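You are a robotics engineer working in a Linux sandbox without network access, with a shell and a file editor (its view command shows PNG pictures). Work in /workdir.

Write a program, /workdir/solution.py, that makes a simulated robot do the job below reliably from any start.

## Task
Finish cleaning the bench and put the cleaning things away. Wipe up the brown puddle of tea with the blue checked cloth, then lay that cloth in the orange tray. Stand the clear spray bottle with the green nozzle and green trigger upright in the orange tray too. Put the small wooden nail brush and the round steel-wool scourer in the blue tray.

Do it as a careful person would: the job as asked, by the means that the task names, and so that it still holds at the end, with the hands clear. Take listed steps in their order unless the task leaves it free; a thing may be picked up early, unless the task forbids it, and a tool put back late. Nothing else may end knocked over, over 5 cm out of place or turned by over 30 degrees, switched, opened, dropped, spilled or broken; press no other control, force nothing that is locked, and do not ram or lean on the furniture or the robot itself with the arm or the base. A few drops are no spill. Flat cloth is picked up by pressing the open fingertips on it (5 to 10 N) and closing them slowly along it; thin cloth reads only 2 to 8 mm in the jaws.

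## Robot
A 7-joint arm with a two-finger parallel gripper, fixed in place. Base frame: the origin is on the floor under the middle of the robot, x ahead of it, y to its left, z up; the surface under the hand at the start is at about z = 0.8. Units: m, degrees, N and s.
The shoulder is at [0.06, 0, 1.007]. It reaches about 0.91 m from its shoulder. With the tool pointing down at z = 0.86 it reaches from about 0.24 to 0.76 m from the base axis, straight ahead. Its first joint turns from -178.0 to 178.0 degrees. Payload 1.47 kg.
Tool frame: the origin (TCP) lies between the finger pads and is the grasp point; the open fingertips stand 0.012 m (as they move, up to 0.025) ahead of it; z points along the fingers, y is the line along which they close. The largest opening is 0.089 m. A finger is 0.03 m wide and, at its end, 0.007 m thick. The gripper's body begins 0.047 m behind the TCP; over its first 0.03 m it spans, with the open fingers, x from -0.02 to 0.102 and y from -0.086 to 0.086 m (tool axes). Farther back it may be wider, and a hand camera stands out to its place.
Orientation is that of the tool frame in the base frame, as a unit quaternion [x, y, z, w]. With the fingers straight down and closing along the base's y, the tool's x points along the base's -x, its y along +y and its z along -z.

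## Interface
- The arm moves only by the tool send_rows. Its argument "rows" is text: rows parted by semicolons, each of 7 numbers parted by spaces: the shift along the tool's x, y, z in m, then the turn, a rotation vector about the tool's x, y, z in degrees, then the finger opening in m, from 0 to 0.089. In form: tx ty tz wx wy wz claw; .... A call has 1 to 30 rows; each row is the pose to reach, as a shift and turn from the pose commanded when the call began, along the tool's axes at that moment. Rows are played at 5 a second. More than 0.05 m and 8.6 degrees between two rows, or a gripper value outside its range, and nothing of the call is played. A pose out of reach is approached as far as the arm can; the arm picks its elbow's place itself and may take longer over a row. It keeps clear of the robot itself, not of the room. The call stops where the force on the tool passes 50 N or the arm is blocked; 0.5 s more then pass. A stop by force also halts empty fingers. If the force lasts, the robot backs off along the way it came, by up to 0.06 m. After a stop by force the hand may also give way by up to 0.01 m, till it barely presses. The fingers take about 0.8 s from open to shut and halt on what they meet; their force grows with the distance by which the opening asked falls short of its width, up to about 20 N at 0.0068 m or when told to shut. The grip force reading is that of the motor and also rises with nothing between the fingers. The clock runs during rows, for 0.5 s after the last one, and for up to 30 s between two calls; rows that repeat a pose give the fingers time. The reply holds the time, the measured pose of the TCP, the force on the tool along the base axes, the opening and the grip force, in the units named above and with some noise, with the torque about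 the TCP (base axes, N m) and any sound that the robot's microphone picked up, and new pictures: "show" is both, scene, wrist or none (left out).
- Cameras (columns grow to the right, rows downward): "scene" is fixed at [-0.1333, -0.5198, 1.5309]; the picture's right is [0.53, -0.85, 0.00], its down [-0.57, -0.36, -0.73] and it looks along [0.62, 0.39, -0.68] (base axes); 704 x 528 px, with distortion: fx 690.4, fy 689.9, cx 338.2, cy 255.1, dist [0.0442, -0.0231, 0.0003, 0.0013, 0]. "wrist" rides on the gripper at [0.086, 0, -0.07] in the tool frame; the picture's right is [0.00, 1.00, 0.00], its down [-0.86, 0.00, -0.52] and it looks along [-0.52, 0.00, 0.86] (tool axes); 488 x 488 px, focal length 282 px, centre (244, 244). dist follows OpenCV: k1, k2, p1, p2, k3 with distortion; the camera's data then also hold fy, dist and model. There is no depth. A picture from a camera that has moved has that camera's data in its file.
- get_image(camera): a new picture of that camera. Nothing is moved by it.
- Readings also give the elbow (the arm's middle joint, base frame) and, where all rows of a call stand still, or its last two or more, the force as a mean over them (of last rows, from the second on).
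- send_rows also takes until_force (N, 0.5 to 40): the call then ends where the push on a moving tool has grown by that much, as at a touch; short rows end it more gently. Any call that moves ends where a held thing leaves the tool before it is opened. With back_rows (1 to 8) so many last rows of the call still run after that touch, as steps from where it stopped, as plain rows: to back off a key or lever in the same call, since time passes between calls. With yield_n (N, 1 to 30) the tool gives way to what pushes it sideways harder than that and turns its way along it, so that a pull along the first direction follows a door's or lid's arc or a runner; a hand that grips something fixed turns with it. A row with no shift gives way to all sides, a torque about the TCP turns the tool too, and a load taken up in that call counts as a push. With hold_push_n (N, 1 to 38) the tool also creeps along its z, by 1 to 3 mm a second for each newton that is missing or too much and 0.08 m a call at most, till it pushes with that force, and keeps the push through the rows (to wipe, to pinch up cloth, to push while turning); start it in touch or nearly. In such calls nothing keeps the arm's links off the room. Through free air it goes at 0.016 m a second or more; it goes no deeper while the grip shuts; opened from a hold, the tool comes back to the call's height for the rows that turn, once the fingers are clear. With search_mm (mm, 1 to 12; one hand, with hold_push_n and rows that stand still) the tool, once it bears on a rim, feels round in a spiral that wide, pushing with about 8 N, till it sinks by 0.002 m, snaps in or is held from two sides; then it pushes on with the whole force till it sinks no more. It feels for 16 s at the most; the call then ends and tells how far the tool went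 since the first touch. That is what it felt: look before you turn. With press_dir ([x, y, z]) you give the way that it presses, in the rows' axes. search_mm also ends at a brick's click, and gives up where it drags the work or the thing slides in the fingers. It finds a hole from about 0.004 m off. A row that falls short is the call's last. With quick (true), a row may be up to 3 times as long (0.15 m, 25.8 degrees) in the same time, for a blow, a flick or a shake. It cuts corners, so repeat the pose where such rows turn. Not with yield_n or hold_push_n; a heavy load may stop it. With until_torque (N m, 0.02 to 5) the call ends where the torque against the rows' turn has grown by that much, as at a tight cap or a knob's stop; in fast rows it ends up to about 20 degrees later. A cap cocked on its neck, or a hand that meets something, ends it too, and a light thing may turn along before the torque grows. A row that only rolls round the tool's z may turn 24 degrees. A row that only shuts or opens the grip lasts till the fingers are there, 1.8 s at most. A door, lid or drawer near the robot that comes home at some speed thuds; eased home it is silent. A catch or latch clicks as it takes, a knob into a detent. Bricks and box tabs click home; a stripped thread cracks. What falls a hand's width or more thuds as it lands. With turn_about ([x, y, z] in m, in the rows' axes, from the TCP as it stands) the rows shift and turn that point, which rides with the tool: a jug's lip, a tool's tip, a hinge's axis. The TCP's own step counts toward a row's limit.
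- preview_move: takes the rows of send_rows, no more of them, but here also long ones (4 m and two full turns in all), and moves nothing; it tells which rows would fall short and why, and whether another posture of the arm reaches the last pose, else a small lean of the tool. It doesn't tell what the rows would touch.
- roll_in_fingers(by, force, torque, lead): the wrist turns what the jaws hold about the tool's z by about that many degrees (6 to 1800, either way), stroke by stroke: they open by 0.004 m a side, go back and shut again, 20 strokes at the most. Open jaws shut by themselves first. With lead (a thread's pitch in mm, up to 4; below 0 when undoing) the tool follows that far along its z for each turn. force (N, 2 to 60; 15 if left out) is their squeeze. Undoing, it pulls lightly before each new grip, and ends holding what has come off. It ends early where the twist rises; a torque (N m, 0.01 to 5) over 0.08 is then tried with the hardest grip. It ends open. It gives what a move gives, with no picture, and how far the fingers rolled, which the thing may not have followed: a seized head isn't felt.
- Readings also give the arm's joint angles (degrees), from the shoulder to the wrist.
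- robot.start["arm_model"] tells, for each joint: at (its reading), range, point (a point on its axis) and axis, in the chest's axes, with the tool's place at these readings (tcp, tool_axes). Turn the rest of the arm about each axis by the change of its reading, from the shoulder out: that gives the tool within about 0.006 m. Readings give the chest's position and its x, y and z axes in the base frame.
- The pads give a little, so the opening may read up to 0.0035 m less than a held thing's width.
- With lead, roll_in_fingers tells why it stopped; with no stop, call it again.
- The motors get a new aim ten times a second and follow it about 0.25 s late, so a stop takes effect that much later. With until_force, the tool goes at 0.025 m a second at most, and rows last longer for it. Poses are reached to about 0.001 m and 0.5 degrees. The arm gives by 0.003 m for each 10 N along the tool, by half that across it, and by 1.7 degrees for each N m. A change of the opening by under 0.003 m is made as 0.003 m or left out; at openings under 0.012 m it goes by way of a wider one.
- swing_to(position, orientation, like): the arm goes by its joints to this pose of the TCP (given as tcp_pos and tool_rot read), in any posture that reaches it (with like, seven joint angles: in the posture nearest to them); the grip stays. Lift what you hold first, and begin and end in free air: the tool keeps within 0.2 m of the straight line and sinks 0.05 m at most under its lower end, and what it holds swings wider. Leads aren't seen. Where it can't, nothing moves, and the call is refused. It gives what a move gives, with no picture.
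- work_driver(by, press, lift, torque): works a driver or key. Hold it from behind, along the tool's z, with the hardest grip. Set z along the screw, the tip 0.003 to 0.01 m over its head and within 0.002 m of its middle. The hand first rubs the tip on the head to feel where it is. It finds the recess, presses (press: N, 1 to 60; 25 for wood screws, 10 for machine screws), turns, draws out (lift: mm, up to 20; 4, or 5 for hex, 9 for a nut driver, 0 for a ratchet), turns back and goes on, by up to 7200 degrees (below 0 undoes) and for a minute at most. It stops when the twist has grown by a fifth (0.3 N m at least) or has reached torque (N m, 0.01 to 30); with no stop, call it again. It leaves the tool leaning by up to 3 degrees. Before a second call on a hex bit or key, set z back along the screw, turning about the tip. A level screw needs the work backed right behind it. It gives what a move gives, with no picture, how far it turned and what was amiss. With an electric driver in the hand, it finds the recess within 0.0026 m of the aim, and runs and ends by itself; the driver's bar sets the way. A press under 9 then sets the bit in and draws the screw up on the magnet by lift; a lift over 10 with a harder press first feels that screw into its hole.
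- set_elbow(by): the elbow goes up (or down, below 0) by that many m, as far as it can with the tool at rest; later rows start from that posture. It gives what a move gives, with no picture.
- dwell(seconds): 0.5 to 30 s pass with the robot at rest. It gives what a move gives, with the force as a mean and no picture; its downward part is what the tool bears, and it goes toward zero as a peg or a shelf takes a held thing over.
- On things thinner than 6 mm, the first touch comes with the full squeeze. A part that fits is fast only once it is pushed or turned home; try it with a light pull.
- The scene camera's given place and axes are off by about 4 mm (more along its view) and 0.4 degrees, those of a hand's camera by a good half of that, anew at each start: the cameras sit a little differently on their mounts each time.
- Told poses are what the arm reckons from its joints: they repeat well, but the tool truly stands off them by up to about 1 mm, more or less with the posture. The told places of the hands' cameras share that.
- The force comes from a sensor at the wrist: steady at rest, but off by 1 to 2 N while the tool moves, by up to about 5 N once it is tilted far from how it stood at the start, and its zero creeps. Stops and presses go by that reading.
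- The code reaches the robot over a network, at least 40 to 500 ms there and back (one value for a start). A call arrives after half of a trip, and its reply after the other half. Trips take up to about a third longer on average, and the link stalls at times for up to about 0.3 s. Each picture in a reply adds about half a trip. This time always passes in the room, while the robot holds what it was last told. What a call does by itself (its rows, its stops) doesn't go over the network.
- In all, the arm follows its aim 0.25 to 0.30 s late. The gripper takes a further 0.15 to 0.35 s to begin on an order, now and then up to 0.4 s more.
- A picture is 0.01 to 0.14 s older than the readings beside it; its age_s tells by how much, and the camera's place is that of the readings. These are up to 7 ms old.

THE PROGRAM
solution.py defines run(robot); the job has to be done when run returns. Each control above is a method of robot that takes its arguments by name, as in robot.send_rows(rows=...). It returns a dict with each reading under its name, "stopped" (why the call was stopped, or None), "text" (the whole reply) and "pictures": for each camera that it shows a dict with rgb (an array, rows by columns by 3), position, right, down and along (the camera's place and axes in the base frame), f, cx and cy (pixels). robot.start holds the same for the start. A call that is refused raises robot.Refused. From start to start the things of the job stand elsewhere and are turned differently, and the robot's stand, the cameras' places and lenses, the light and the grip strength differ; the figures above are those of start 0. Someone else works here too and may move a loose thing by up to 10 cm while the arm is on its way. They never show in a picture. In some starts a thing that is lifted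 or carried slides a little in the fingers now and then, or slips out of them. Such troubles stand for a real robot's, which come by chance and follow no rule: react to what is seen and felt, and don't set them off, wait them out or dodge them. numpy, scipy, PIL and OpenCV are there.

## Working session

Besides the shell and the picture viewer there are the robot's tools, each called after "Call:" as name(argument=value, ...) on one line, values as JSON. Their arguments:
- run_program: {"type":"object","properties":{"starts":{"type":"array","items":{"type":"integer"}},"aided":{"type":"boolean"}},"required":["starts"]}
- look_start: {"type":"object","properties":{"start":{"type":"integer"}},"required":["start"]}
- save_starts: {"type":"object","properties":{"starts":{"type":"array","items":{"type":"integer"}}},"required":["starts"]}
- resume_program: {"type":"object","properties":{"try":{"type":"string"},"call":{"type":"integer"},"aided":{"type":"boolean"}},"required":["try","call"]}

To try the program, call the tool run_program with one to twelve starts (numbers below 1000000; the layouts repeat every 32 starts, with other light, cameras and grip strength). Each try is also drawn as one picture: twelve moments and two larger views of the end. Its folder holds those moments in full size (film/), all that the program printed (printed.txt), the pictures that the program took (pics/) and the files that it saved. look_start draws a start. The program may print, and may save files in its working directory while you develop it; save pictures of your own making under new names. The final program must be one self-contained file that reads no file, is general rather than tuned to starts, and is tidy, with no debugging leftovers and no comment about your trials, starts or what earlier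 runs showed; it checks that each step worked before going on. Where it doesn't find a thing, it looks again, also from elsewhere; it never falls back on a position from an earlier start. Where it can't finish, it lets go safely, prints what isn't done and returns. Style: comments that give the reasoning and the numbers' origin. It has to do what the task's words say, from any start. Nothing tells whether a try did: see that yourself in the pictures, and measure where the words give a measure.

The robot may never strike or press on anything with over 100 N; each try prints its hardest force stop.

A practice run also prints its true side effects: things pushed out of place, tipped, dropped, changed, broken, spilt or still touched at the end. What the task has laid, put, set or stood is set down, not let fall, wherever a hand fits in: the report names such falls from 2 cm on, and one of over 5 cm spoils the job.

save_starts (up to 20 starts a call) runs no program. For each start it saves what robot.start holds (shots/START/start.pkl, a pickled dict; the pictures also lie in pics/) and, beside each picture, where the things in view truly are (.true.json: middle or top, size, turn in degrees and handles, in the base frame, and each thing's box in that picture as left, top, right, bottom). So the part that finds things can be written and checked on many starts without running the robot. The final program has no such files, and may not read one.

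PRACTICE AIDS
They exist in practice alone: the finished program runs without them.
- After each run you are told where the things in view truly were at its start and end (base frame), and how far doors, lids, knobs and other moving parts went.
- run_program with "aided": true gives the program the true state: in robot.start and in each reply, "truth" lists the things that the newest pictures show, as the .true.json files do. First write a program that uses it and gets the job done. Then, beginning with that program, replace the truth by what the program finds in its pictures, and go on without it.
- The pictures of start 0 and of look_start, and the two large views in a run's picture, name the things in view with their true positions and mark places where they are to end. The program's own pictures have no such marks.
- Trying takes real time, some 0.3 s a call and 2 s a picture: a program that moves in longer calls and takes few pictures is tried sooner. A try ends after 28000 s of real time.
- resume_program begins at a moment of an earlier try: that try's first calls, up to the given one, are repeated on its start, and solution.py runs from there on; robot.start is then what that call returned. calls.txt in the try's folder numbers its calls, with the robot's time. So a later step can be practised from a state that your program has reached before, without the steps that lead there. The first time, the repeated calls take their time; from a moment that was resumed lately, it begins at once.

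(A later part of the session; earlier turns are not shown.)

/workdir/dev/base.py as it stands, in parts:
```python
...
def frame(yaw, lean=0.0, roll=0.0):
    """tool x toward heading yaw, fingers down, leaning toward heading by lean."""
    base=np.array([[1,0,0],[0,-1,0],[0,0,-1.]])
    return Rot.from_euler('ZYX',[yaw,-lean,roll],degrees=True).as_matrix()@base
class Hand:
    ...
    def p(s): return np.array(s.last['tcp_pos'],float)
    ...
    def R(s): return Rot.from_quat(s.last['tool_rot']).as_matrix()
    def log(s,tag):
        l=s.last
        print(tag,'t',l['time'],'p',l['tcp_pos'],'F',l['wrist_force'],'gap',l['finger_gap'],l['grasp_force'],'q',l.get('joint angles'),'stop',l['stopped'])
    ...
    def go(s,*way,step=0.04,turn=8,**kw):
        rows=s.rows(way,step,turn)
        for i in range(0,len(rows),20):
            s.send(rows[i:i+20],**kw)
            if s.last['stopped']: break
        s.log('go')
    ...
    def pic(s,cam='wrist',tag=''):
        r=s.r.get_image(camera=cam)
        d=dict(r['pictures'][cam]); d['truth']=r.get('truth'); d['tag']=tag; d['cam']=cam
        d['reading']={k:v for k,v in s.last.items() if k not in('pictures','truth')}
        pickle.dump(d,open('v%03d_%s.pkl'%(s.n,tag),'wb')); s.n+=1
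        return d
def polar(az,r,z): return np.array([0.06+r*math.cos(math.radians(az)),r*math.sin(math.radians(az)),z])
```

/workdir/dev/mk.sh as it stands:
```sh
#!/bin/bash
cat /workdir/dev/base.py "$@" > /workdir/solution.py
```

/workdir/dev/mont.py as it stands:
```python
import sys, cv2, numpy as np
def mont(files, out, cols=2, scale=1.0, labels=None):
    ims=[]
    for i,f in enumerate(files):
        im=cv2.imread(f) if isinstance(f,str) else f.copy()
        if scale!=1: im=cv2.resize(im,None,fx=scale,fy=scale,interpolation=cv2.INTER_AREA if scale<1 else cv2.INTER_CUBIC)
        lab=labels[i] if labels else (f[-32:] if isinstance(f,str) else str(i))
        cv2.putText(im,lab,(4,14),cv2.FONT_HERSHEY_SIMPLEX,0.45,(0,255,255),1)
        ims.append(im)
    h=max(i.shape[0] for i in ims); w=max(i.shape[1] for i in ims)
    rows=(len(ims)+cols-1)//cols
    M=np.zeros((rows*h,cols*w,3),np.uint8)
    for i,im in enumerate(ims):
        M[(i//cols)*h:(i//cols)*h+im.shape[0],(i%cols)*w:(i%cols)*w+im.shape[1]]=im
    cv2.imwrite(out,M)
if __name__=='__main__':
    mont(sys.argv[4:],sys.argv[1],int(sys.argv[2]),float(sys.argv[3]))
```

Call:
resume_program(try="004_start0", call=29, aided=true)

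```text
start 0: the program ran to its end; ended at 194 s after 80 calls; force stops 0; side effects: none; picture: runs/005_start0/film.png
truly, at the start (base frame, m): checked cloth middle [0.367, -0.279, 0.803], its own corners [[0.434, -0.341, 0.805], [0.437, -0.337, 0.806], [0.419, -0.339, 0.809], [0.418, -0.334, 0.808]], 26% lying open; tray top [0.411, 0.139, 0.804], turned -100.0 degrees; green-topped spray bottle middle [0.35, -0.46, 0.907], turned -90.0 degrees; nail brush middle [0.515, -0.171, 0.817], turned -177.0 degrees; tray top [0.76, -0.04, 0.804], turned -90.0 degrees; steel scourer middle [0.653, -0.413, 0.817], turned 26.0 degrees; green nozzle middle [0.35, -0.406, 1.064], turned to 0.0 degrees (shut 0.0, open 90.0); green trigger middle [0.35, -0.405, 1.028], turned to -0.0 degrees (shut 0.0, open 30.0); checked cloth middle [0.411, 0.084, 0.807], its own corners [[0.466, 0.011, 0.809], [0.47, 0.015, 0.81], [0.452, 0.015, 0.813], [0.451, 0.021, 0.813]], 27% lying open; plastic tray middle [0.411, 0.139, 0.826], turned -100.0 degrees; spray head middle [0.35, -0.458, 0.941], turned -90.0 degrees; spray head middle [0.771, 0.022, 0.945], turned -97.0 degrees; blue nozzle middle [0.778, 0.073, 1.068], turned to 0.0 degrees (shut 0.0, open 90.0); blue trigger middle [0.778, 0.074, 1.032], turned to -0.0 degrees (shut 0.0, open 30.0); sponge middle [0.69, -0.26, 0.816]; blue-topped spray bottle middle [0.771, 0.019, 0.911], turned -97.0 degrees
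truly, at the end (base frame, m): checked cloth middle [0.36, 0.198, 0.821], its own corners [[0.361, 0.138, 0.816], [0.362, 0.141, 0.816], [0.36, 0.137, 0.817], [0.364, 0.148, 0.817]], 11% lying open; tray top [0.411, 0.139, 0.804], turned -100.0 degrees; green-topped spray bottle middle [0.461, 0.192, 0.911], turned -20.0 degrees; nail brush middle [0.716, -0.035, 0.821], turned 175.0 degrees; tray top [0.76, -0.04, 0.804], turned -90.0 degrees; steel scourer middle [0.76, -0.101, 0.821], turned 20.0 degrees; sponge middle [0.69, -0.26, 0.816]; plastic tray middle [0.76, -0.04, 0.826], turned -90.0 degrees; spray head middle [0.771, 0.022, 0.945], turned -98.0 degrees; checked cloth middle [0.412, 0.084, 0.807], its own corners [[0.466, 0.011, 0.809], [0.47, 0.015, 0.81], [0.452, 0.015, 0.813], [0.451, 0.021, 0.813]], 27% lying open; kitchen cleaner trigger middle [0.817, -0.336, 1.025], turned to -0.0 degrees (shut 0.0, open 20.0); plastic tray middle [0.411, 0.139, 0.826], turned -100.0 degrees; kitchen cleaner middle [0.83, -0.37, 0.935], turned -70.0 degrees; spray head middle [0.459, 0.193, 0.945], turned -20.0 degrees; soap dispenser pump middle [0.91, -0.25, 0.958], slid to -0.0 (shut 0.0, open 0.013); soap dispenser middle [0.91, -0.26, 0.868], turned -90.0 degrees
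truly, parts that move: green nozzle turns from 0 (shut) to 90 (open) degrees: 0 at the start, 0 to 0 on the way, 0 at the end; green trigger turns from 0 (shut) to 30 (open) degrees: -0 at the start, -0 to -0 on the way, -0 at the end; blue nozzle turns from 0 (shut) to 90 (open) degrees: 0 at the start, 0 to 0 on the way, 0 at the end; blue trigger turns from 0 (shut) to 30 (open) degrees: -0 at the start, -0 to -0 on the way, -0 at the end; right double base unit door turns from 0 (shut) to 108 (open) degrees: 0 at the start, 0 to 0 on the way, 0 at the end; left double base unit door turns from 0 (shut) to 108 (open) degrees: 0 at the start, 0 to 0 on the way, 0 at the end; kitchen cleaner trigger turns from 0 (shut) to 20 (open) degrees: -0 at the start, -0 to -0 on the way, -0 at the end; second drawer slides from 0 (shut) to 475 (open) mm: 0 at the start, 0 to 0 on the way, 0 at the end
 0.7, -0.5] gap 0.0496 0.1 q [10.1, 34.5, -14.8, 99.2, 14.8, 30.1, -7.6] stop None
go t 150.9 p [0.7138, -0.0344, 0.9202] F [0.0, 0.5, -0.8] gap 0.0496 0.0 q [12.0, 26.9, -17.4, 96.1, 10.7, 40.4, -4.6] stop None
    {'name': 'nail brush', 'centre': [0.716, -0.035, 0.821], 'yaw': 175.0, 'tilt': 0}
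go t 153.9 p [0.5494, -0.1493, 0.9502] F [-0.2, 0.2, -0.5] gap 0.0496 0.0 q [5.4, -2.2, -23.3, 128.1, 4.9, 36.3, -16.6] stop None
go t 159.2 p [0.6539, -0.4117, 0.9207] F [-0.1, 0.4, -0.6] gap 0.0888 0.0 q [-20.3, 43.3, -24.2, 71.0, 26.8, 53.3, -29.3] stop None
go t 162.1 p [0.6523, -0.4141, 0.8597] F [-0.1, 0.4, -0.5] gap 0.0888 0.1 q [-20.9, 46.7, -22.2, 75.1, 28.7, 45.7, -31.7] stop None
go t 164.2 p [0.6534, -0.4139, 0.8303] F [0.1, 0.4, -0.4] gap 0.0888 0.0 q [-21.4, 49.1, -20.9, 75.8, 29.7, 42.5, -32.6] stop None
grip t 167.6 p [0.6538, -0.4144, 0.8351] F [-1.8, 0.8, 5.7] gap 0.0456 16.2 q [-21.4, 48.7, -21.0, 75.8, 29.5, 42.6, -32.6] stop None
still t 169.2 p [0.6538, -0.4146, 0.8354] F [-1.0, 1.0, 5.4] gap 0.0436 16.5 q [-21.6, 48.7, -20.8, 75.6, 29.6, 42.9, -32.8] stop None
    {'name': 'steel scourer', 'centre': [0.655, -0.415, 0.817], 'yaw': 26.0, 'tilt': 0}
go t 172.9 p [0.6527, -0.4122, 0.9151] F [-0.1, 0.5, -0.8] gap 0.0432 16.4 q [-21.1, 43.1, -22.8, 71.9, 26.0, 52.2, -29.3] stop None
still t 174.7 p [0.6527, -0.4121, 0.9149] F [0.0, 0.6, -0.8] gap 0.0432 16.5 q [-21.1, 43.1, -22.8, 71.9, 26.0, 52.2, -29.3] stop None
    {'name': 'steel scourer', 'centre': [0.654, -0.412, 0.897], 'yaw': 26.0, 'tilt': 0}
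go t 179.8 p [0.7607, -0.1001, 0.9193] F [-0.1, 0.5, -0.7] gap 0.0432 16.3 q [13.0, 40.6, -28.1, 77.5, 16.2, 48.9, 9.4] stop None
go t 184.2 p [0.7601, -0.0999, 0.8396] F [-0.4, 0.7, 0.4] gap 0.0432 16.9 q [13.2, 46.3, -27.1, 81.8, 20.1, 39.6, 8.0] stop stopped in row 18: the force on the tool changed by as much as was asked; the commanded pose now lies on the row's line, as far along as the tool got
    {'name': 'steel scourer', 'centre': [0.761, -0.1, 0.822], 'yaw': 20.0, 'tilt': 0}
grip t 187.5 p [0.76, -0.1003, 0.8394] F [0.0, -0.1, -0.6] gap 0.0852 0.0 q [13.1, 46.3, -27.0, 81.8, 20.1, 39.6, 7.9] stop None
go t 191.0 p [0.7595, -0.0994, 0.9196] F [0.2, 0.6, -0.4] gap 0.0852 0.1 q [13.7, 40.6, -29.0, 77.7, 16.9, 49.0, 9.6] stop None
    {'name': 'steel scourer', 'centre': [0.76, -0.101, 0.821], 'yaw': 20.0, 'tilt': 0}
go t 194.1 p [0.5503, -0.1493, 0.9496] F [0.4, 0.5, -0.4] gap 0.0852 0.1 q [23.2, -2.4, -39.2, 128.2, -7.2, 36.0, 14.1] stop None
```

```bash
cd /workdir; grep -v "0.41., 0.084" runs/005_start0/printed.txt | grep -v -E "^(chest|elbow|joint|time|tcp|tool)" | head -62 | cut -c1-150; python3 dev/mont.py view/m1.png 6 0.65 $(ls runs/005_start0/pics/*wrist.png | tail -n 18);  python3 dev/mont.py view/m2.png 4 0.7 $(ls runs/005_start0/pics/*scene.png | tail -n 18 | sed -n '2,4p;6,8p;10p;12,13p;15p;17,18p')
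```

```text
start t 48.7 p [0.4238, -0.2094, 0.9097] F [-0.4, 0.8, -0.7] gap 0.0056 19.9 q [-19.4, -5.7, -10.4, 133.1, -1.1, 52.1, 64.2] stop None
go t 53.7 p [0.3614, 0.1979, 0.9603] F [-0.1, 0.3, -0.4] gap 0.0056 19.6 q [0.5, -23.9, 29.4, 138.3, 13.3, 63.4, 121.2] stop None
go t 56.0 p [0.3628, 0.1979, 0.8694] F [-0.1, 0.9, -0.4] gap 0.0056 20.0 q [-0.9, -14.6, 34.1, 147.1, 11.3, 45.7, 124.4] stop None
    {'name': 'checked cloth', 'centre': [0.36, 0.198, 0.834], 'corners': [[0.394, 0.245, 0.814], [0.346, 0.259, 0.82], [0.334, 0.142, 0.821], [0.362, 
go t 59.3 p [0.3628, 0.1984, 0.8444] F [0.2, 0.5, 0.4] gap 0.0056 20.2 q [-1.6, -10.7, 35.5, 148.8, 9.4, 40.4, 126.6] stop stopped in row 7: the force
    {'name': 'checked cloth', 'centre': [0.358, 0.198, 0.818], 'corners': [[0.393, 0.241, 0.805], [0.337, 0.259, 0.818], [0.325, 0.144, 0.817], [0.38,
grip t 62.2 p [0.3626, 0.1983, 0.8445] F [-0.1, 0.4, -0.4] gap 0.0248 0.1 q [-1.6, -10.8, 35.5, 148.9, 9.5, 40.4, 126.5] stop None
go t 64.7 p [0.3623, 0.1982, 0.9199] F [-0.2, 0.4, -0.4] gap 0.0248 0.1 q [0.1, -20.9, 31.6, 142.9, 12.9, 55.6, 122.6] stop None
    {'name': 'checked cloth', 'centre': [0.36, 0.198, 0.821], 'corners': [[0.394, 0.245, 0.835], [0.338, 0.26, 0.815], [0.323, 0.144, 0.814], [0.384, 
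go t 68.0 p [0.3619, 0.1979, 1.1996] F [-0.3, 0.3, -0.5] gap 0.0888 0.0 q [-2.3, -19.7, 26.1, 95.4, 8.6, 102.2, 124.2] stop None
go t 72.9 p [0.3499, -0.4651, 1.0987] F [-0.6, 0.5, -0.2] gap 0.0888 0.1 q [-30.7, 18.1, -35.2, 75.5, 10.3, 89.8, 28.3] stop None
go t 75.9 p [0.351, -0.4642, 1.0447] F [-0.3, 0.4, -0.3] gap 0.06 0.1 q [-28.9, 16.5, -34.8, 86.5, 9.5, 80.3, 28.6] stop None
    {'name': 'green-topped spray bottle', 'centre': [0.351, -0.465, 0.907], 'yaw': -93.0, 'tilt': 0}
grip t 80.8 p [0.3508, -0.4642, 1.0448] F [-0.2, 0.5, -0.2] gap 0.0268 19.2 q [-28.8, 16.5, -34.9, 86.4, 9.5, 80.3, 29.2] stop None
wrist_force: [-0.2, 0.5, -0.3]
mean force: [-0.2, 0.45, -0.26]
torque: [-0.08, -0.03, 0.0]
finger_gap: 0.0268
grasp_force: 18.7
go t 85.2 p [0.3512, -0.4644, 1.1296] F [0.0, 0.6, -1.9] gap 0.0268 18.8 q [-32.3, 19.7, -35.0, 68.2, 11.2, 95.2, 28.3] stop None
wrist_force: [0.0, 0.5, -1.8]
mean force: [-0.02, 0.53, -1.9]
torque: [-0.09, 0.0, 0.0]
finger_gap: 0.0268
grasp_force: 18.9
    {'name': 'green-topped spray bottle', 'centre': [0.352, -0.466, 0.992], 'yaw': -93.0, 'tilt': 0}
go t 96.4 p [0.4623, 0.1935, 1.13] F [-0.1, 0.5, -1.7] gap 0.0268 18.6 q [14.6, -5.2, 10.5, 95.8, 0.7, 89.1, 45.1] stop None
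    {'name': 'green-topped spray bottle', 'centre': [0.464, 0.193, 0.992], 'yaw': -20.0, 'tilt': 0}
go t 99.9 p [0.4606, 0.1933, 1.0638] F [-0.3, 0.5, -2.1] gap 0.0268 18.4 q [14.6, -6.9, 10.5, 108.5, 1.1, 78.3, 44.9] stop None
go t 102.1 p [0.4609, 0.1927, 1.0489] F [-0.1, 0.6, -0.8] gap 0.0268 19.1 q [14.5, -6.6, 10.4, 110.5, 1.4, 76.4, 44.6] stop stopped in row 7: the forc
still t 103.8 p [0.461, 0.1927, 1.0489] F [-0.1, 0.5, -0.7] gap 0.0268 18.8 q [14.5, -6.5, 10.4, 110.4, 1.5, 76.5, 44.5] stop None
    {'name': 'green-topped spray bottle', 'centre': [0.461, 0.192, 0.911], 'yaw': -20.0, 'tilt': 0}
grip t 108.0 p [0.4609, 0.1927, 1.0489] F [0.0, 0.5, -0.8] gap 0.0596 0.1 q [14.5, -6.5, 10.4, 110.4, 1.5, 76.5, 44.5] stop None
go t 109.6 p [0.4612, 0.1927, 1.1001] F [-0.1, 0.4, -0.7] gap 0.0596 0.1 q [14.3, -6.4, 10.4, 102.0, 1.5, 84.2, 44.6] stop None
go t 111.1 p [0.4604, 0.194, 1.1993] F [-0.1, 0.4, -1.0] gap 0.0888 0.0 q [14.6, -0.8, 11.2, 79.1, 0.0, 101.5, 45.9] stop None
    {'name': 'green-topped spray bottle', 'centre': [0.461, 0.192, 0.911], 'yaw': -20.0, 'tilt': 0}
go t 116.5 p [0.5156, -0.1727, 0.9217] F [0.0, 0.5, -0.6] gap 0.0888 0.1 q [-0.2, -3.5, -22.5, 134.0, 11.1, 33.5, -34.1] stop None
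go t 118.8 p [0.5154, -0.1708, 0.8604] F [0.1, 0.4, -0.5] gap 0.0648 0.0 q [0.1, 4.2, -21.6, 137.2, 21.9, 24.0, -43.6] stop None
go t 120.8 p [0.5146, -0.1708, 0.8294] F [-0.1, 0.4, -0.4] gap 0.0648 0.0 q [-1.3, 8.6, -19.1, 137.9, 30.8, 19.4, -50.5] stop None
grip t 129.5 p [0.5146, -0.1708, 0.8296] F [-0.3, 0.6, -0.1] gap 0.0356 19.0 q [-1.2, 8.6, -19.1, 137.9, 30.7, 19.4, -50.4] stop None
still t 131.2 p [0.5146, -0.1708, 0.8296] F [-0.2, 0.4, -0.1] gap 0.0356 19.0 q [-1.2, 8.6, -19.1, 137.9, 30.7, 19.4, -50.4] stop None
    {'name': 'nail brush', 'centre': [0.515, -0.17, 0.817], 'yaw': -177.0, 'tilt': 0}
go t 134.9 p [0.5149, -0.1714, 0.9202] F [-0.2, 0.5, -1.0] gap 0.0356 18.5 q [-0.5, -3.3, -22.1, 134.0, 11.7, 33.7, -34.5] stop None
still t 136.6 p [0.515, -0.1713, 0.92] F [-0.1, 0.5, -1.0] gap 0.0356 19.6 q [-0.5, -3.3, -22.2, 134.1, 11.7, 33.6, -34.5] stop None
    {'name': 'nail brush', 'centre': [0.515, -0.171, 0.907], 'yaw': -177.0, 'tilt': 1}
go t 140.9 p [0.7147, -0.0345, 0.9195] F [-0.5, 0.3, -1.1] gap 0.0356 18.8 q [12.7, 27.1, -18.3, 96.0, 11.4, 40.3, -5.0] stop None
go t 145.6 p [0.7157, -0.0349, 0.8339] F [0.1, 0.6, 0.2] gap 0.0356 19.7 q [10.5, 34.4, -15.1, 99.5, 14.5, 29.5, -7.3] stop stopped in row 19: the for
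    {'name': 'nail brush', 'centre': [0.716, -0.035, 0.821], 'yaw': 175.0, 'tilt': 0}
grip t 148.3 p [0.7157, -0.035, 0.8339] F [0.0, 0.7, -0.5] gap 0.0496 0.1 q [10.1, 34.5, -14.8, 99.2, 14.8, 30.1, -7.6] stop None
go t 150.9 p [0.7138, -0.0344, 0.9202] F [0.0, 0.5, -0.8] gap 0.0496 0.0 q [12.0, 26.9, -17.4, 96.1, 10.7, 40.4, -4.6] stop None
    {'name': 'nail brush', 'centre': [0.716, -0.035, 0.821], 'yaw': 175.0, 'tilt': 0}
go t 153.9 p [0.5494, -0.1493, 0.9502] F [-0.2, 0.2, -0.5] gap 0.0496 0.0 q [5.4, -2.2, -23.3, 128.1, 4.9, 36.3, -16.6] stop None
go t 159.2 p [0.6539, -0.4117, 0.9207] F [-0.1, 0.4, -0.6] gap 0.0888 0.0 q [-20.3, 43.3, -24.2, 71.0, 26.8, 53.3, -29.3] stop None
go t 162.1 p [0.6523, -0.4141, 0.8597] F [-0.1, 0.4, -0.5] gap 0.0888 0.1 q [-20.9, 46.7, -22.2, 75.1, 28.7, 45.7, -31.7] stop None
go t 164.2 p [0.6534, -0.4139, 0.8303] F [0.1, 0.4, -0.4] gap 0.0888 0.0 q [-21.4, 49.1, -20.9, 75.8, 29.7, 42.5, -32.6] stop None
grip t 167.6 p [0.6538, -0.4144, 0.8351] F [-1.8, 0.8, 5.7] gap 0.0456 16.2 q [-21.4, 48.7, -21.0, 75.8, 29.5, 42.6, -32.6] stop None
still t 169.2 p [0.6538, -0.4146, 0.8354] F [-1.0, 1.0, 5.4] gap 0.0436 16.5 q [-21.6, 48.7, -20.8, 75.6, 29.6, 42.9, -32.8] stop None
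    {'name': 'steel scourer', 'centre': [0.655, -0.415, 0.817], 'yaw': 26.0, 'tilt': 0}
go t 172.9 p [0.6527, -0.4122, 0.9151] F [-0.1, 0.5, -0.8] gap 0.0432 16.4 q [-21.1, 43.1, -22.8, 71.9, 26.0, 52.2, -29.3] stop None
still t 174.7 p [0.6527, -0.4121, 0.9149] F [0.0, 0.6, -0.8] gap 0.0432 16.5 q [-21.1, 43.1, -22.8, 71.9, 26.0, 52.2, -29.3] stop None
    {'name': 'steel scourer', 'centre': [0.654, -0.412, 0.897], 'yaw': 26.0, 'tilt': 0}
go t 179.8 p [0.7607, -0.1001, 0.9193] F [-0.1, 0.5, -0.7] gap 0.0432 16.3 q [13.0, 40.6, -28.1, 77.5, 16.2, 48.9, 9.4] stop None
```

View /workdir/view/m1.png

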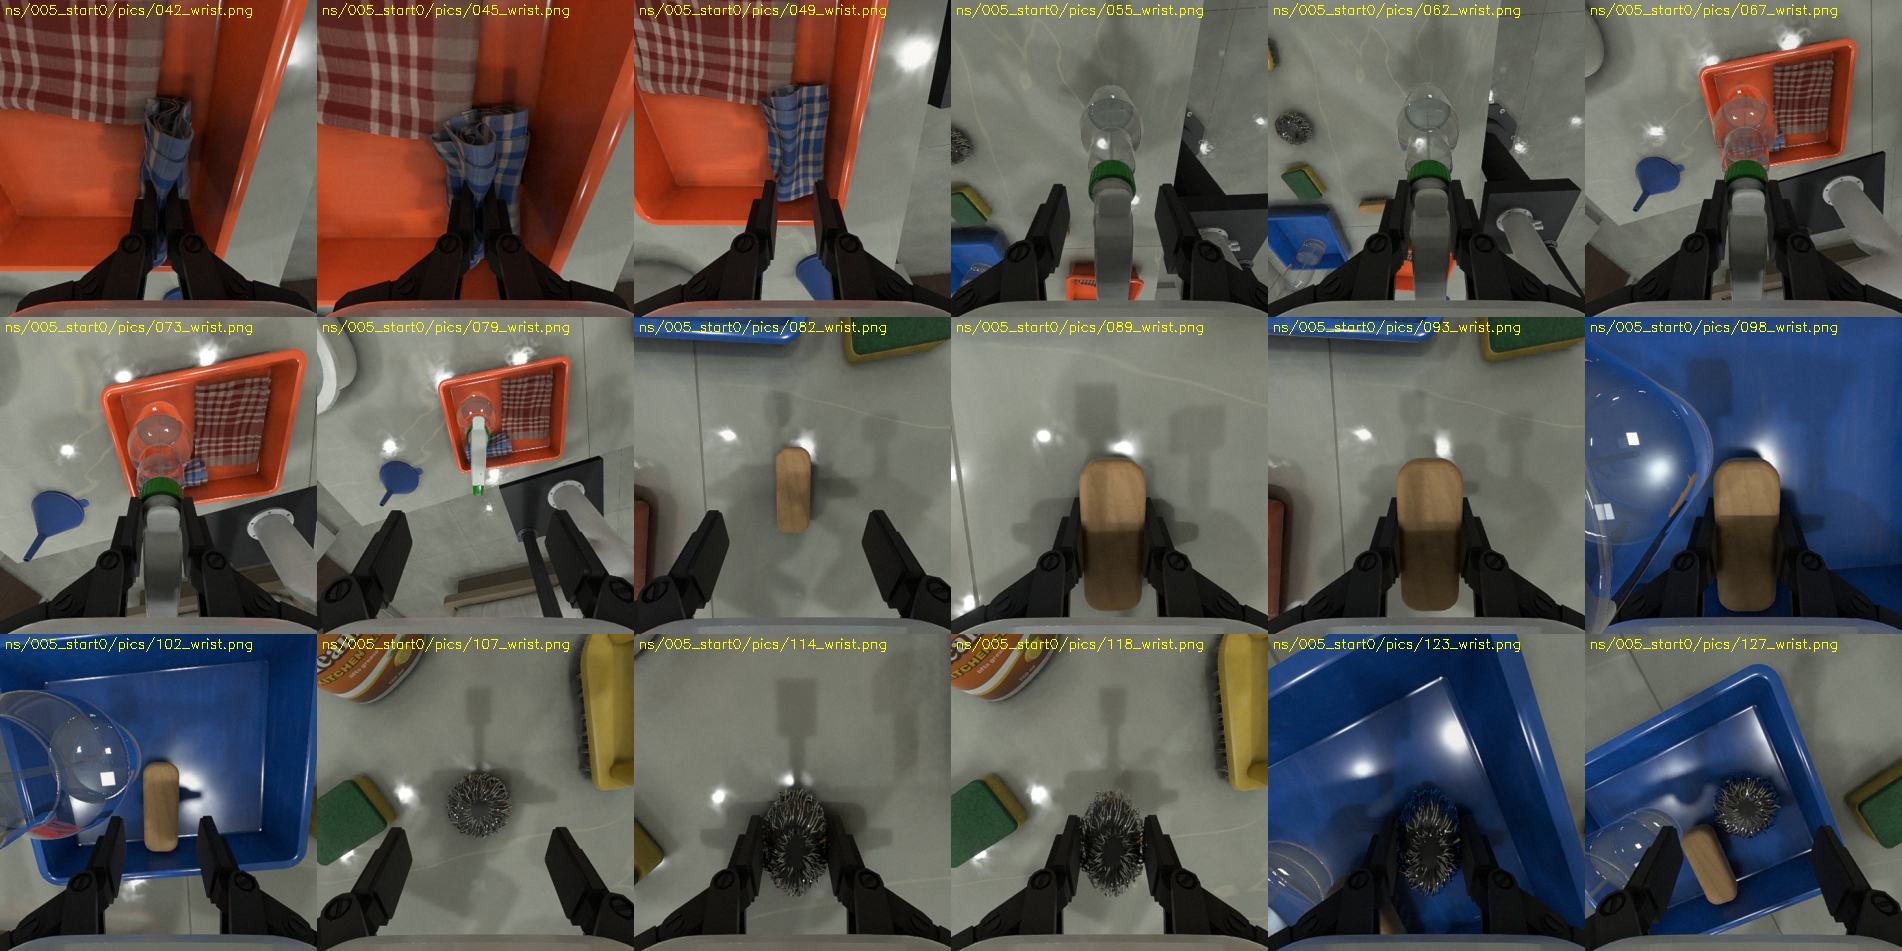

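View /workdir/view/m2.png

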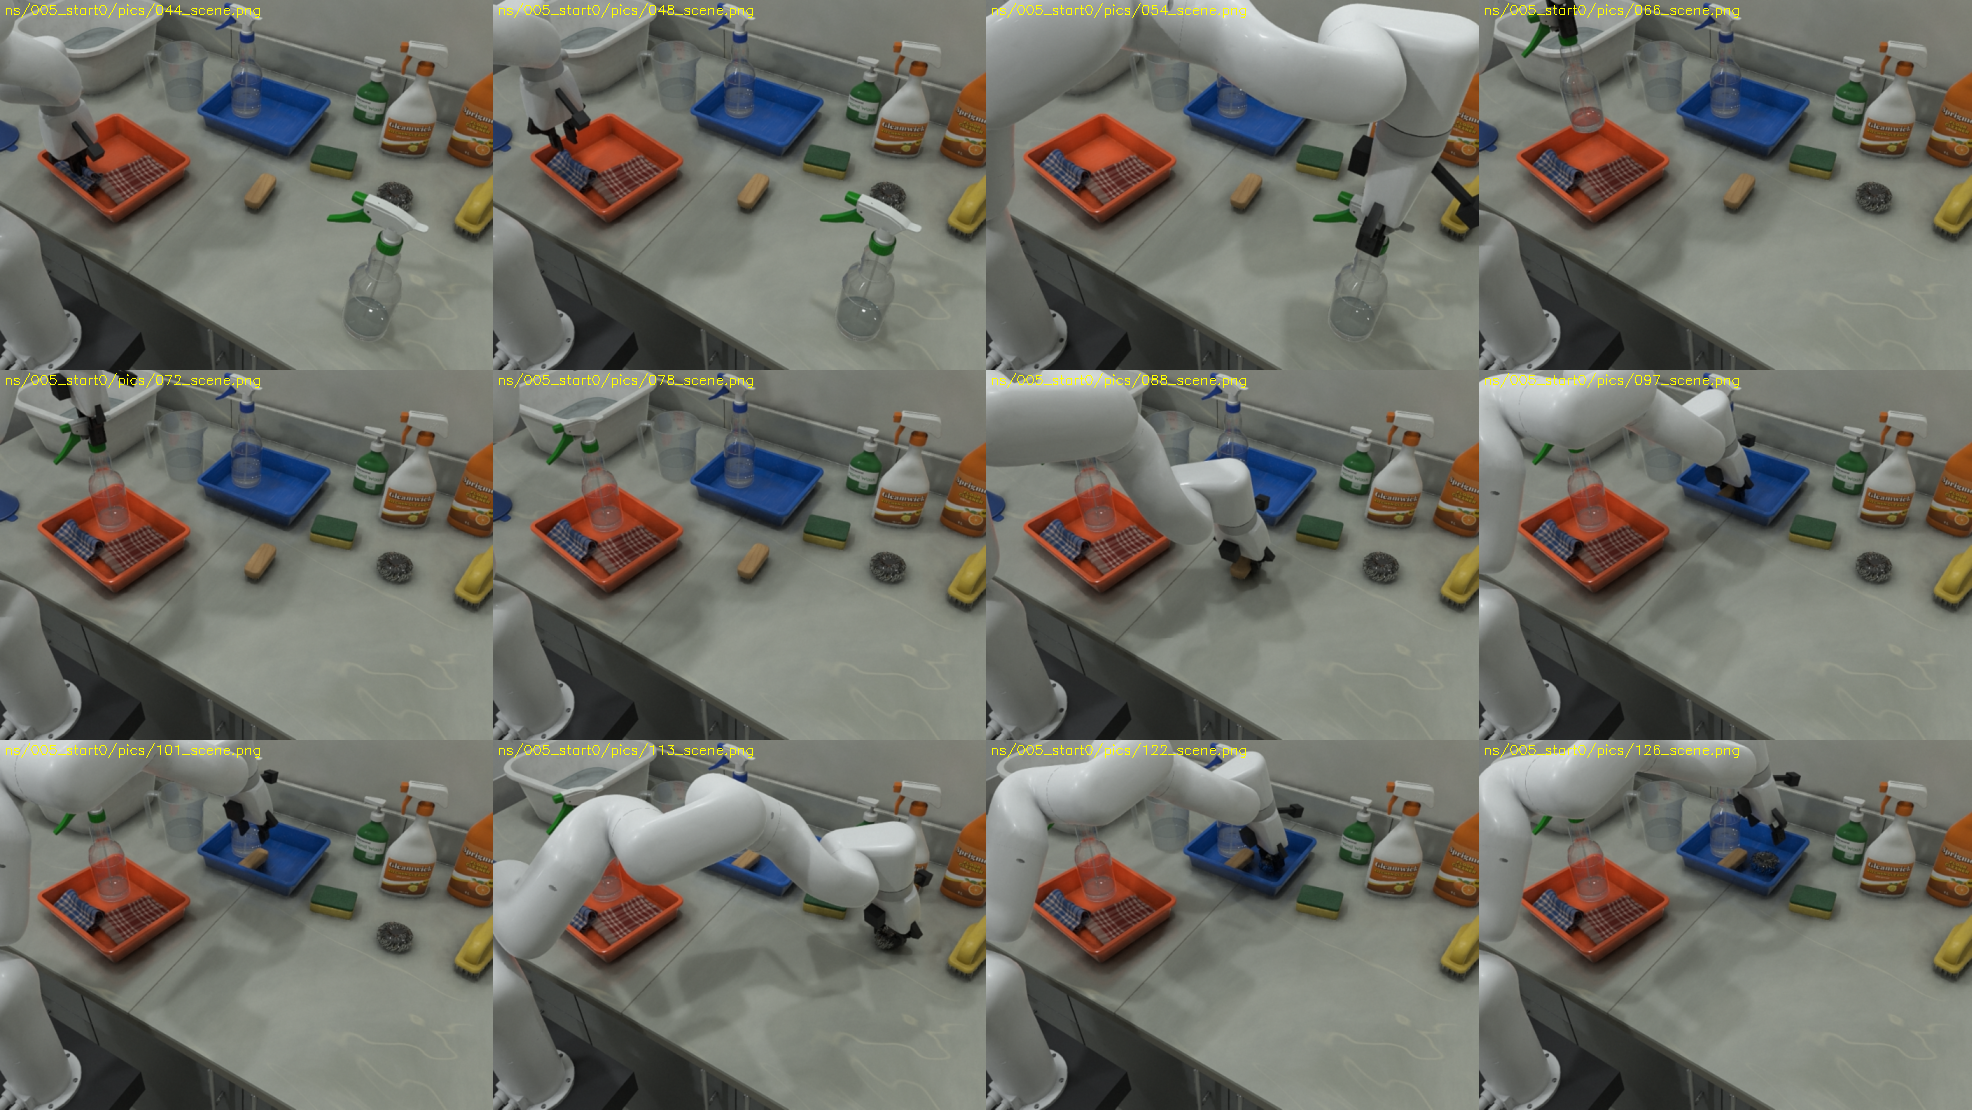

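```bash
cd /workdir; cat > dev/e4.py <<'E'
def V(*a): return np.array(a,float)
def run(robot):
    h=Hand(robot); h.log('start')
    tr=robot.start['truth']
    bt=max([t for t in tr if t['name']=='tray'],key=lambda t:np.hypot(*t['top'][:2]))['top']
    a0=math.degrees(math.atan2(bt[1],bt[0]-0.06))
    if np.hypot(*bt[:2])<0.65: a0=0
    h.go((np.array([*h.p[:2],1.22]),h.R))
    az=math.degrees(math.atan2(h.p[1],h.p[0]-0.06))
    y0=math.degrees(math.atan2(h.R[1,0],h.R[0,0])); j7=h.last['joint angles'][6]
    sg=np.sign(j7)
    h.go((h.p,frame(y0+sg*80)),(h.p,frame(az)))
    for a in (45,20,-10,-38,-65):
        h.go((polar(a+a0,0.36,1.3),frame(a+a0,25))); h.pic(tag='sv'); 
    for a in (-58,-36,-14,8,30):
        h.go((polar(a+a0,0.58,1.27),frame(a+a0,30))); h.pic(tag='sv'); 
    h.go((polar(a0,0.36,1.3),frame(a0,45))); h.pic(tag='sv'); 
    h.pic('scene','sc')
    q=list(h.last['joint angles']); q[0]=a0; q[2]=0; q[4]=0; q[6]=0
    h.last=robot.swing_to(position=h.last['tcp_pos'],orientation=h.last['tool_rot'],like=q); h.log('swing')
E
dev/mk.sh dev/e4.py
```

```text
(no output)
```

Call:
run_program(starts=[2,3,8,11,12,14,15,21,22,24,27,28], aided=true)

```text
start 2: the program ran to its end; ended at 43 s after 26 calls; force stops 0; side effects: none; picture: runs/006_start2/film.png
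truly, at the start (base frame, m): checked cloth middle [0.367, -0.229, 0.803], its own corners [[0.434, -0.291, 0.805], [0.437, -0.287, 0.806], [0.419, -0.289, 0.809], [0.418, -0.284, 0.808]], 26% lying open; tray top [0.43, 0.198, 0.804], turned -86.0 degrees; green-topped spray bottle middle [0.35, -0.41, 0.907], turned -90.0 degrees; nail brush middle [0.661, -0.409, 0.817], turned -143.0 degrees; steel scourer middle [0.549, -0.206, 0.817], turned 152.0 degrees; green nozzle middle [0.35, -0.356, 1.064], turned to 0.0 degrees (shut 0.0, open 90.0); green trigger middle [0.35, -0.355, 1.028], turned to -0.0 degrees (shut 0.0, open 30.0); spray head middle [0.35, -0.408, 0.941], turned -90.0 degrees; sponge middle [0.69, -0.21, 0.816]; kitchen cleaner trigger middle [0.817, -0.286, 1.025], turned to -0.0 degrees (shut 0.0, open 20.0); kitchen cleaner middle [0.83, -0.32, 0.935], turned -70.0 degrees; spray head middle [0.771, 0.072, 0.945], turned -97.0 degrees; scrubbing brush middle [0.707, -0.52, 0.842], turned -10.0 degrees
truly, at the end (base frame, m): checked cloth middle [0.367, -0.229, 0.803], its own corners [[0.434, -0.291, 0.805], [0.437, -0.287, 0.806], [0.419, -0.289, 0.809], [0.418, -0.284, 0.808]], 26% lying open; tray top [0.43, 0.198, 0.804], turned -86.0 degrees; green-topped spray bottle middle [0.35, -0.41, 0.907], turned -90.0 degrees; nail brush middle [0.661, -0.409, 0.817], turned -143.0 degrees; tray top [0.76, 0.01, 0.804], turned -90.0 degrees; steel scourer middle [0.549, -0.206, 0.817], turned 152.0 degrees; green nozzle middle [0.35, -0.356, 1.064], turned to 0.0 degrees (shut 0.0, open 90.0); spray head middle [0.771, 0.072, 0.945], turned -97.0 degrees; blue nozzle middle [0.778, 0.123, 1.068], turned to 0.0 degrees (shut 0.0, open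 90.0)
truly, parts that move: green nozzle turns from 0 (shut) to 90 (open) degrees: 0 at the start, 0 to 0 on the way, 0 at the end; green trigger turns from 0 (shut) to 30 (open) degrees: -0 at the start, -0 to -0 on the way, -0 at the end; kitchen cleaner trigger turns from 0 (shut) to 20 (open) degrees: -0 at the start, -0 to -0 on the way, -0 at the end; blue nozzle turns from 0 (shut) to 90 (open) degrees: 0 at the start, 0 to 0 on the way, 0 at the end; blue trigger turns from 0 (shut) to 30 (open) degrees: -0 at the start, -0 to -0 on the way, -0 at the end; soap dispenser pump slides from 0 (shut) to 13 (open) mm: -0 at the start, -0 to -0 on the way, -0 at the end
start t 0.0 p [0.4746, -0.2416, 1.0922] F [0.0, 0.0, 0.0] gap 0.0887 0.0 q [-28.5, 0.5, -1.7, 95.8, 0.0, 83.7, 149.8] stop None
go t 1.5 p [0.4748, -0.2414, 1.2191] F [-0.3, -0.2, -0.4] gap 0.0887 0.1 q [-28.2, 9.8, -2.5, 62.4, 0.4, 107.8, 149.6] stop None
go t 6.6 p [0.4749, -0.242, 1.2202] F [-0.1, -0.2, -0.1] gap 0.0887 0.0 q [-34.7, 10.3, 5.6, 61.4, -1.0, 108.4, 0.6] stop None
go t 10.2 p [0.3139, 0.2552, 1.3002] F [-0.4, 0.1, 0.5] gap 0.0887 0.0 q [-13.1, -37.8, 26.9, 95.1, 29.3, 95.6, -24.0] stop None
go t 13.3 p [0.3983, 0.1235, 1.299] F [0.0, 0.2, -0.3] gap 0.0887 0.0 q [-23.8, -33.9, 21.6, 95.9, 21.8, 92.2, -17.9] stop None
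go t 15.7 p [0.4139, -0.0631, 1.3006] F [0.1, -0.3, -0.2] gap 0.0887 0.1 q [-35.8, -31.4, 13.5, 96.7, 12.2, 88.9, -10.1] stop None
go t 19.0 p [0.3446, -0.2212, 1.2992] F [-0.2, -0.1, 0.2] gap 0.0887 0.1 q [-47.1, -29.8, 5.0, 96.9, 4.3, 87.9, -3.4] stop None
go t 21.5 p [0.2115, -0.3264, 1.3007] F [-0.2, -0.1, 0.2] gap 0.0887 0.0 q [-56.4, -29.9, -4.9, 96.8, -3.7, 87.8, 3.0] stop None
go t 24.9 p [0.3667, -0.4921, 1.2704] F [-0.3, -0.3, -0.2] gap 0.0887 0.0 q [-52.6, 4.1, -5.7, 73.2, -0.1, 72.7, 0.0] stop None
go t 27.6 p [0.5284, -0.3406, 1.2698] F [-0.3, 0.3, -0.5] gap 0.0887 0.1 q [-40.0, 4.0, 4.2, 73.5, -0.2, 72.6, -0.2] stop None
go t 31.0 p [0.6238, -0.1416, 1.2698] F [0.0, 0.0, 0.3] gap 0.0887 0.0 q [-27.0, 4.5, 14.0, 73.1, -1.4, 72.6, 0.7] stop None
go t 33.6 p [0.6346, 0.081, 1.2708] F [-0.1, -0.1, -0.1] gap 0.0887 0.1 q [-13.8, 4.6, 23.7, 73.1, -2.8, 72.7, 1.6] stop None
go t 36.3 p [0.5623, 0.2896, 1.2702] F [0.0, -0.2, 0.2] gap 0.0887 0.0 q [-1.0, 4.5, 33.5, 73.8, -3.6, 72.2, 2.0] stop None
go t 40.3 p [0.4209, 0.001, 1.3002] F [-0.1, -0.2, 0.0] gap 0.0887 0.1 q [-11.2, -45.8, 5.1, 118.6, 9.5, 62.8, -7.2] stop None
swing t 42.8 p [0.4213, 0.0012, 1.3002] F [-0.3, -0.4, 0.0] gap 0.0887 0.1 q [0.2, -45.4, -0.1, 118.7, 0.3, 62.2, -0.1] stop None

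start 3: the program ran to its end; ended at 33 s after 27 calls; force stops 0; side effects: none; picture: runs/006_start3/film.png
truly, at the start (base frame, m): checked cloth middle [0.417, -0.279, 0.803], its own corners [[0.484, -0.341, 0.805], [0.487, -0.337, 0.806], [0.469, -0.339, 0.809], [0.468, -0.334, 0.808]], 26% lying open; tray top [0.442, 0.214, 0.804], turned -94.0 degrees; green-topped spray bottle middle [0.4, -0.46, 0.907], turned -90.0 degrees; nail brush middle [0.616, -0.468, 0.817], turned 75.0 degrees; tray top [0.802, -0.054, 0.804], turned 178.0 degrees; steel scourer middle [0.762, -0.373, 0.817], turned -86.0 degrees; green nozzle middle [0.4, -0.406, 1.064], turned to 0.0 degrees (shut 0.0, open 90.0); checked cloth middle [0.449, 0.16, 0.807], its own corners [[0.511, 0.094, 0.81], [0.514, 0.097, 0.81], [0.497, 0.096, 0.813], [0.496, 0.101, 0.813]], 27% lying open; green trigger middle [0.4, -0.406, 1.028], turned to -0.0 degrees (shut 0.0, open 30.0); plastic tray middle [0.442, 0.214, 0.826], turned -94.0 degrees; spray head middle [0.4, -0.458, 0.941], turned -90.0 degrees
truly, at the end (base frame, m): checked cloth middle [0.417, -0.279, 0.803], its own corners [[0.484, -0.341, 0.805], [0.487, -0.337, 0.806], [0.469, -0.339, 0.809], [0.468, -0.334, 0.808]], 26% lying open; tray top [0.442, 0.214, 0.804], turned -94.0 degrees; green-topped spray bottle middle [0.4, -0.46, 0.907], turned -90.0 degrees; nail brush middle [0.616, -0.468, 0.817], turned 75.0 degrees; tray top [0.802, -0.054, 0.804], turned 178.0 degrees; steel scourer middle [0.762, -0.373, 0.817], turned -86.0 degrees; green nozzle middle [0.4, -0.406, 1.064], turned to 0.0 degrees (shut 0.0, open 90.0)
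truly, parts that move: green nozzle turns from 0 (shut) to 90 (open) degrees: 0 at the start, 0 to 0 on the way, 0 at the end; green trigger turns from 0 (shut) to 30 (open) degrees: -0 at the start, -0 to -0 on the way, -0 at the end; kitchen cleaner trigger turns from 0 (shut) to 20 (open) degrees: -0 at the start, -0 to -0 on the way, -0 at the end; blue nozzle turns from 0 (shut) to 90 (open) degrees: 0 at the start, 0 to 0 on the way, 0 at the end; blue trigger turns from 0 (shut) to 30 (open) degrees: -0 at the start, -0 to -0 on the way, -0 at the end
start t 0.0 p [0.4128, -0.0543, 1.0896] F [0.0, 0.0, 0.0] gap 0.0889 0.0 q [-92.1, -52.6, 49.9, 116.3, 38.2, 100.8, 132.3] stop None
go t 1.4 p [0.4128, -0.0539, 1.2204] F [0.1, 0.5, -0.5] gap 0.0889 0.1 q [-98.4, -39.4, 48.4, 88.2, 31.9, 116.3, 138.2] stop None
go t 7.2 p [0.4132, -0.0533, 1.2203] F [-0.3, 0.2, -0.4] gap 0.0889 0.0 q [-53.7, -20.3, 32.1, 90.7, 11.1, 106.1, -11.3] stop None
go t 9.8 p [0.3329, 0.236, 1.3] F [0.2, -0.1, -0.2] gap 0.0889 0.1 q [-18.0, -37.3, 27.3, 94.4, 29.4, 96.2, -23.9] stop None
go t 11.5 p [0.4073, 0.0975, 1.2993] F [-0.1, -0.3, 0.1] gap 0.0889 0.0 q [-28.2, -34.1, 21.7, 96.1, 21.9, 91.9, -18.1] stop None
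go t 13.2 p [0.408, -0.0883, 1.3] F [-0.2, 0.0, 0.2] gap 0.0889 0.1 q [-40.1, -31.4, 13.4, 96.8, 12.5, 89.0, -10.4] stop None
go t 15.0 p [0.3273, -0.2406, 1.3002] F [0.3, -0.2, 0.0] gap 0.0889 0.1 q [-51.4, -29.9, 5.0, 97.0, 4.4, 87.8, -3.6] stop None
go t 16.9 p [0.1872, -0.3361, 1.3003] F [-0.1, -0.1, 0.2] gap 0.0889 0.0 q [-62.3, -29.7, -3.8, 96.7, -3.1, 88.0, 2.5] stop None
go t 19.6 p [0.3308, -0.5135, 1.27] F [0.0, -0.3, -0.2] gap 0.0889 0.0 q [-58.2, 4.5, -4.2, 72.7, 0.0, 73.1, 0.2] stop None
go t 22.3 p [0.5026, -0.3746, 1.2692] F [0.1, 0.0, 0.0] gap 0.0889 0.1 q [-45.2, 3.8, 5.5, 74.0, -0.9, 72.1, 0.3] stop None
go t 24.3 p [0.6107, -0.1794, 1.2714] F [0.1, 0.3, 0.0] gap 0.0889 0.0 q [-32.2, 4.2, 15.1, 73.1, -1.3, 72.8, 0.7] stop None
go t 26.2 p [0.6376, 0.0387, 1.2702] F [0.1, 0.2, 0.1] gap 0.0889 0.0 q [-18.9, 4.4, 24.7, 73.4, -2.8, 72.8, 1.6] stop None
go t 28.2 p [0.5819, 0.2522, 1.2701] F [-0.1, 0.2, -0.1] gap 0.0889 0.1 q [-5.7, 4.9, 34.3, 73.2, -4.1, 72.8, 2.1] stop None
go t 31.6 p [0.421, -0.0265, 1.2981] F [0.1, 0.3, 0.0] gap 0.0889 0.1 q [-17.2, -46.1, 5.7, 119.3, 11.5, 62.3, -8.9] stop None
swing t 32.9 p [0.4211, -0.0264, 1.2979] F [-0.2, 0.0, -0.3] gap 0.0889 0.1 q [-3.8, -45.7, -0.6, 119.5, 0.6, 61.3, -0.5] stop None

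start 8: the program ran to its end; ended at 36 s after 27 calls; force stops 0; side effects: none; picture: runs/006_start8/film.png
truly, at the start (base frame, m): checked cloth middle [0.367, -0.229, 0.803], its own corners [[0.434, -0.291, 0.805], [0.437, -0.287, 0.806], [0.419, -0.289, 0.809], [0.418, -0.284, 0.808]], 26% lying open; tray top [0.355, 0.214, 0.804], turned -88.0 degrees; green-topped spray bottle middle [0.35, -0.41, 0.907], turned -90.0 degrees; nail brush middle [0.602, -0.155, 0.817], turned -74.0 degrees; tray top [0.76, 0.01, 0.804], turned -90.0 degrees; steel scourer middle [0.653, -0.388, 0.817], turned 13.0 degrees; checked cloth middle [0.367, 0.16, 0.807], its own corners [[0.435, 0.101, 0.809], [0.438, 0.104, 0.81], [0.42, 0.101, 0.813], [0.419, 0.106, 0.813]], 27% lying open; plastic tray middle [0.355, 0.214, 0.826], turned -88.0 degrees; spray head middle [0.771, 0.072, 0.945], turned -97.0 degrees; blue trigger middle [0.778, 0.124, 1.032], turned to -0.0 degrees (shut 0.0, open 30.0); measuring jug middle [0.725, 0.25, 0.872], turned 110.0 degrees; blue-topped spray bottle middle [0.771, 0.069, 0.911], turned -97.0 degrees
truly, at the end (base frame, m): checked cloth middle [0.367, -0.229, 0.803], its own corners [[0.434, -0.291, 0.805], [0.437, -0.287, 0.806], [0.419, -0.289, 0.809], [0.418, -0.284, 0.808]], 26% lying open; tray top [0.355, 0.214, 0.804], turned -88.0 degrees; green-topped spray bottle middle [0.35, -0.41, 0.907], turned -90.0 degrees; nail brush middle [0.602, -0.155, 0.817], turned -74.0 degrees; tray top [0.76, 0.01, 0.804], turned -90.0 degrees; steel scourer middle [0.653, -0.388, 0.817], turned 13.0 degrees; green nozzle middle [0.35, -0.356, 1.064], turned to 0.0 degrees (shut 0.0, open 90.0); spray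 head middle [0.771, 0.072, 0.945], turned -97.0 degrees; blue nozzle middle [0.778, 0.123, 1.068], turned to 0.0 degrees (shut 0.0, open 90.0)
truly, parts that move: blue trigger turns from 0 (shut) to 30 (open) degrees: -0 at the start, -0 to -0 on the way, -0 at the end; green nozzle turns from 0 (shut) to 90 (open) degrees: 0 at the start, 0 to 0 on the way, 0 at the end; green trigger turns from 0 (shut) to 30 (open) degrees: -0 at the start, -0 to -0 on the way, -0 at the end; kitchen cleaner trigger turns from 0 (shut) to 20 (open) degrees: -0 at the start, -0 to -0 on the way, -0 at the end; soap dispenser pump slides from 0 (shut) to 13 (open) mm: -0 at the start, -0 to -0 on the way, -0 at the end; blue nozzle turns from 0 (shut) to 90 (open) degrees: 0 at the start, 0 to 0 on the way, 0 at the end
start t 0.0 p [0.3728, 0.124, 1.0775] F [0.0, 0.0, 0.0] gap 0.0889 0.1 q [73.4, -37.2, -36.5, 123.9, -21.3, 87.7, -135.7] stop None
go t 1.4 p [0.3727, 0.1243, 1.2203] F [-0.1, -0.1, -0.2] gap 0.0889 0.0 q [75.3, -26.6, -34.3, 93.5, -15.6, 108.3, -140.5] stop None
go t 7.1 p [0.3732, 0.1251, 1.2205] F [-0.2, -0.3, -0.1] gap 0.0889 0.0 q [41.2, -20.1, -13.7, 93.6, -4.6, 106.0, 5.4] stop None
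go t 8.8 p [0.3105, 0.2566, 1.2994] F [0.4, -0.2, -0.4] gap 0.0889 0.2 q [51.0, -29.9, -3.0, 97.1, -2.2, 87.8, 1.5] stop None
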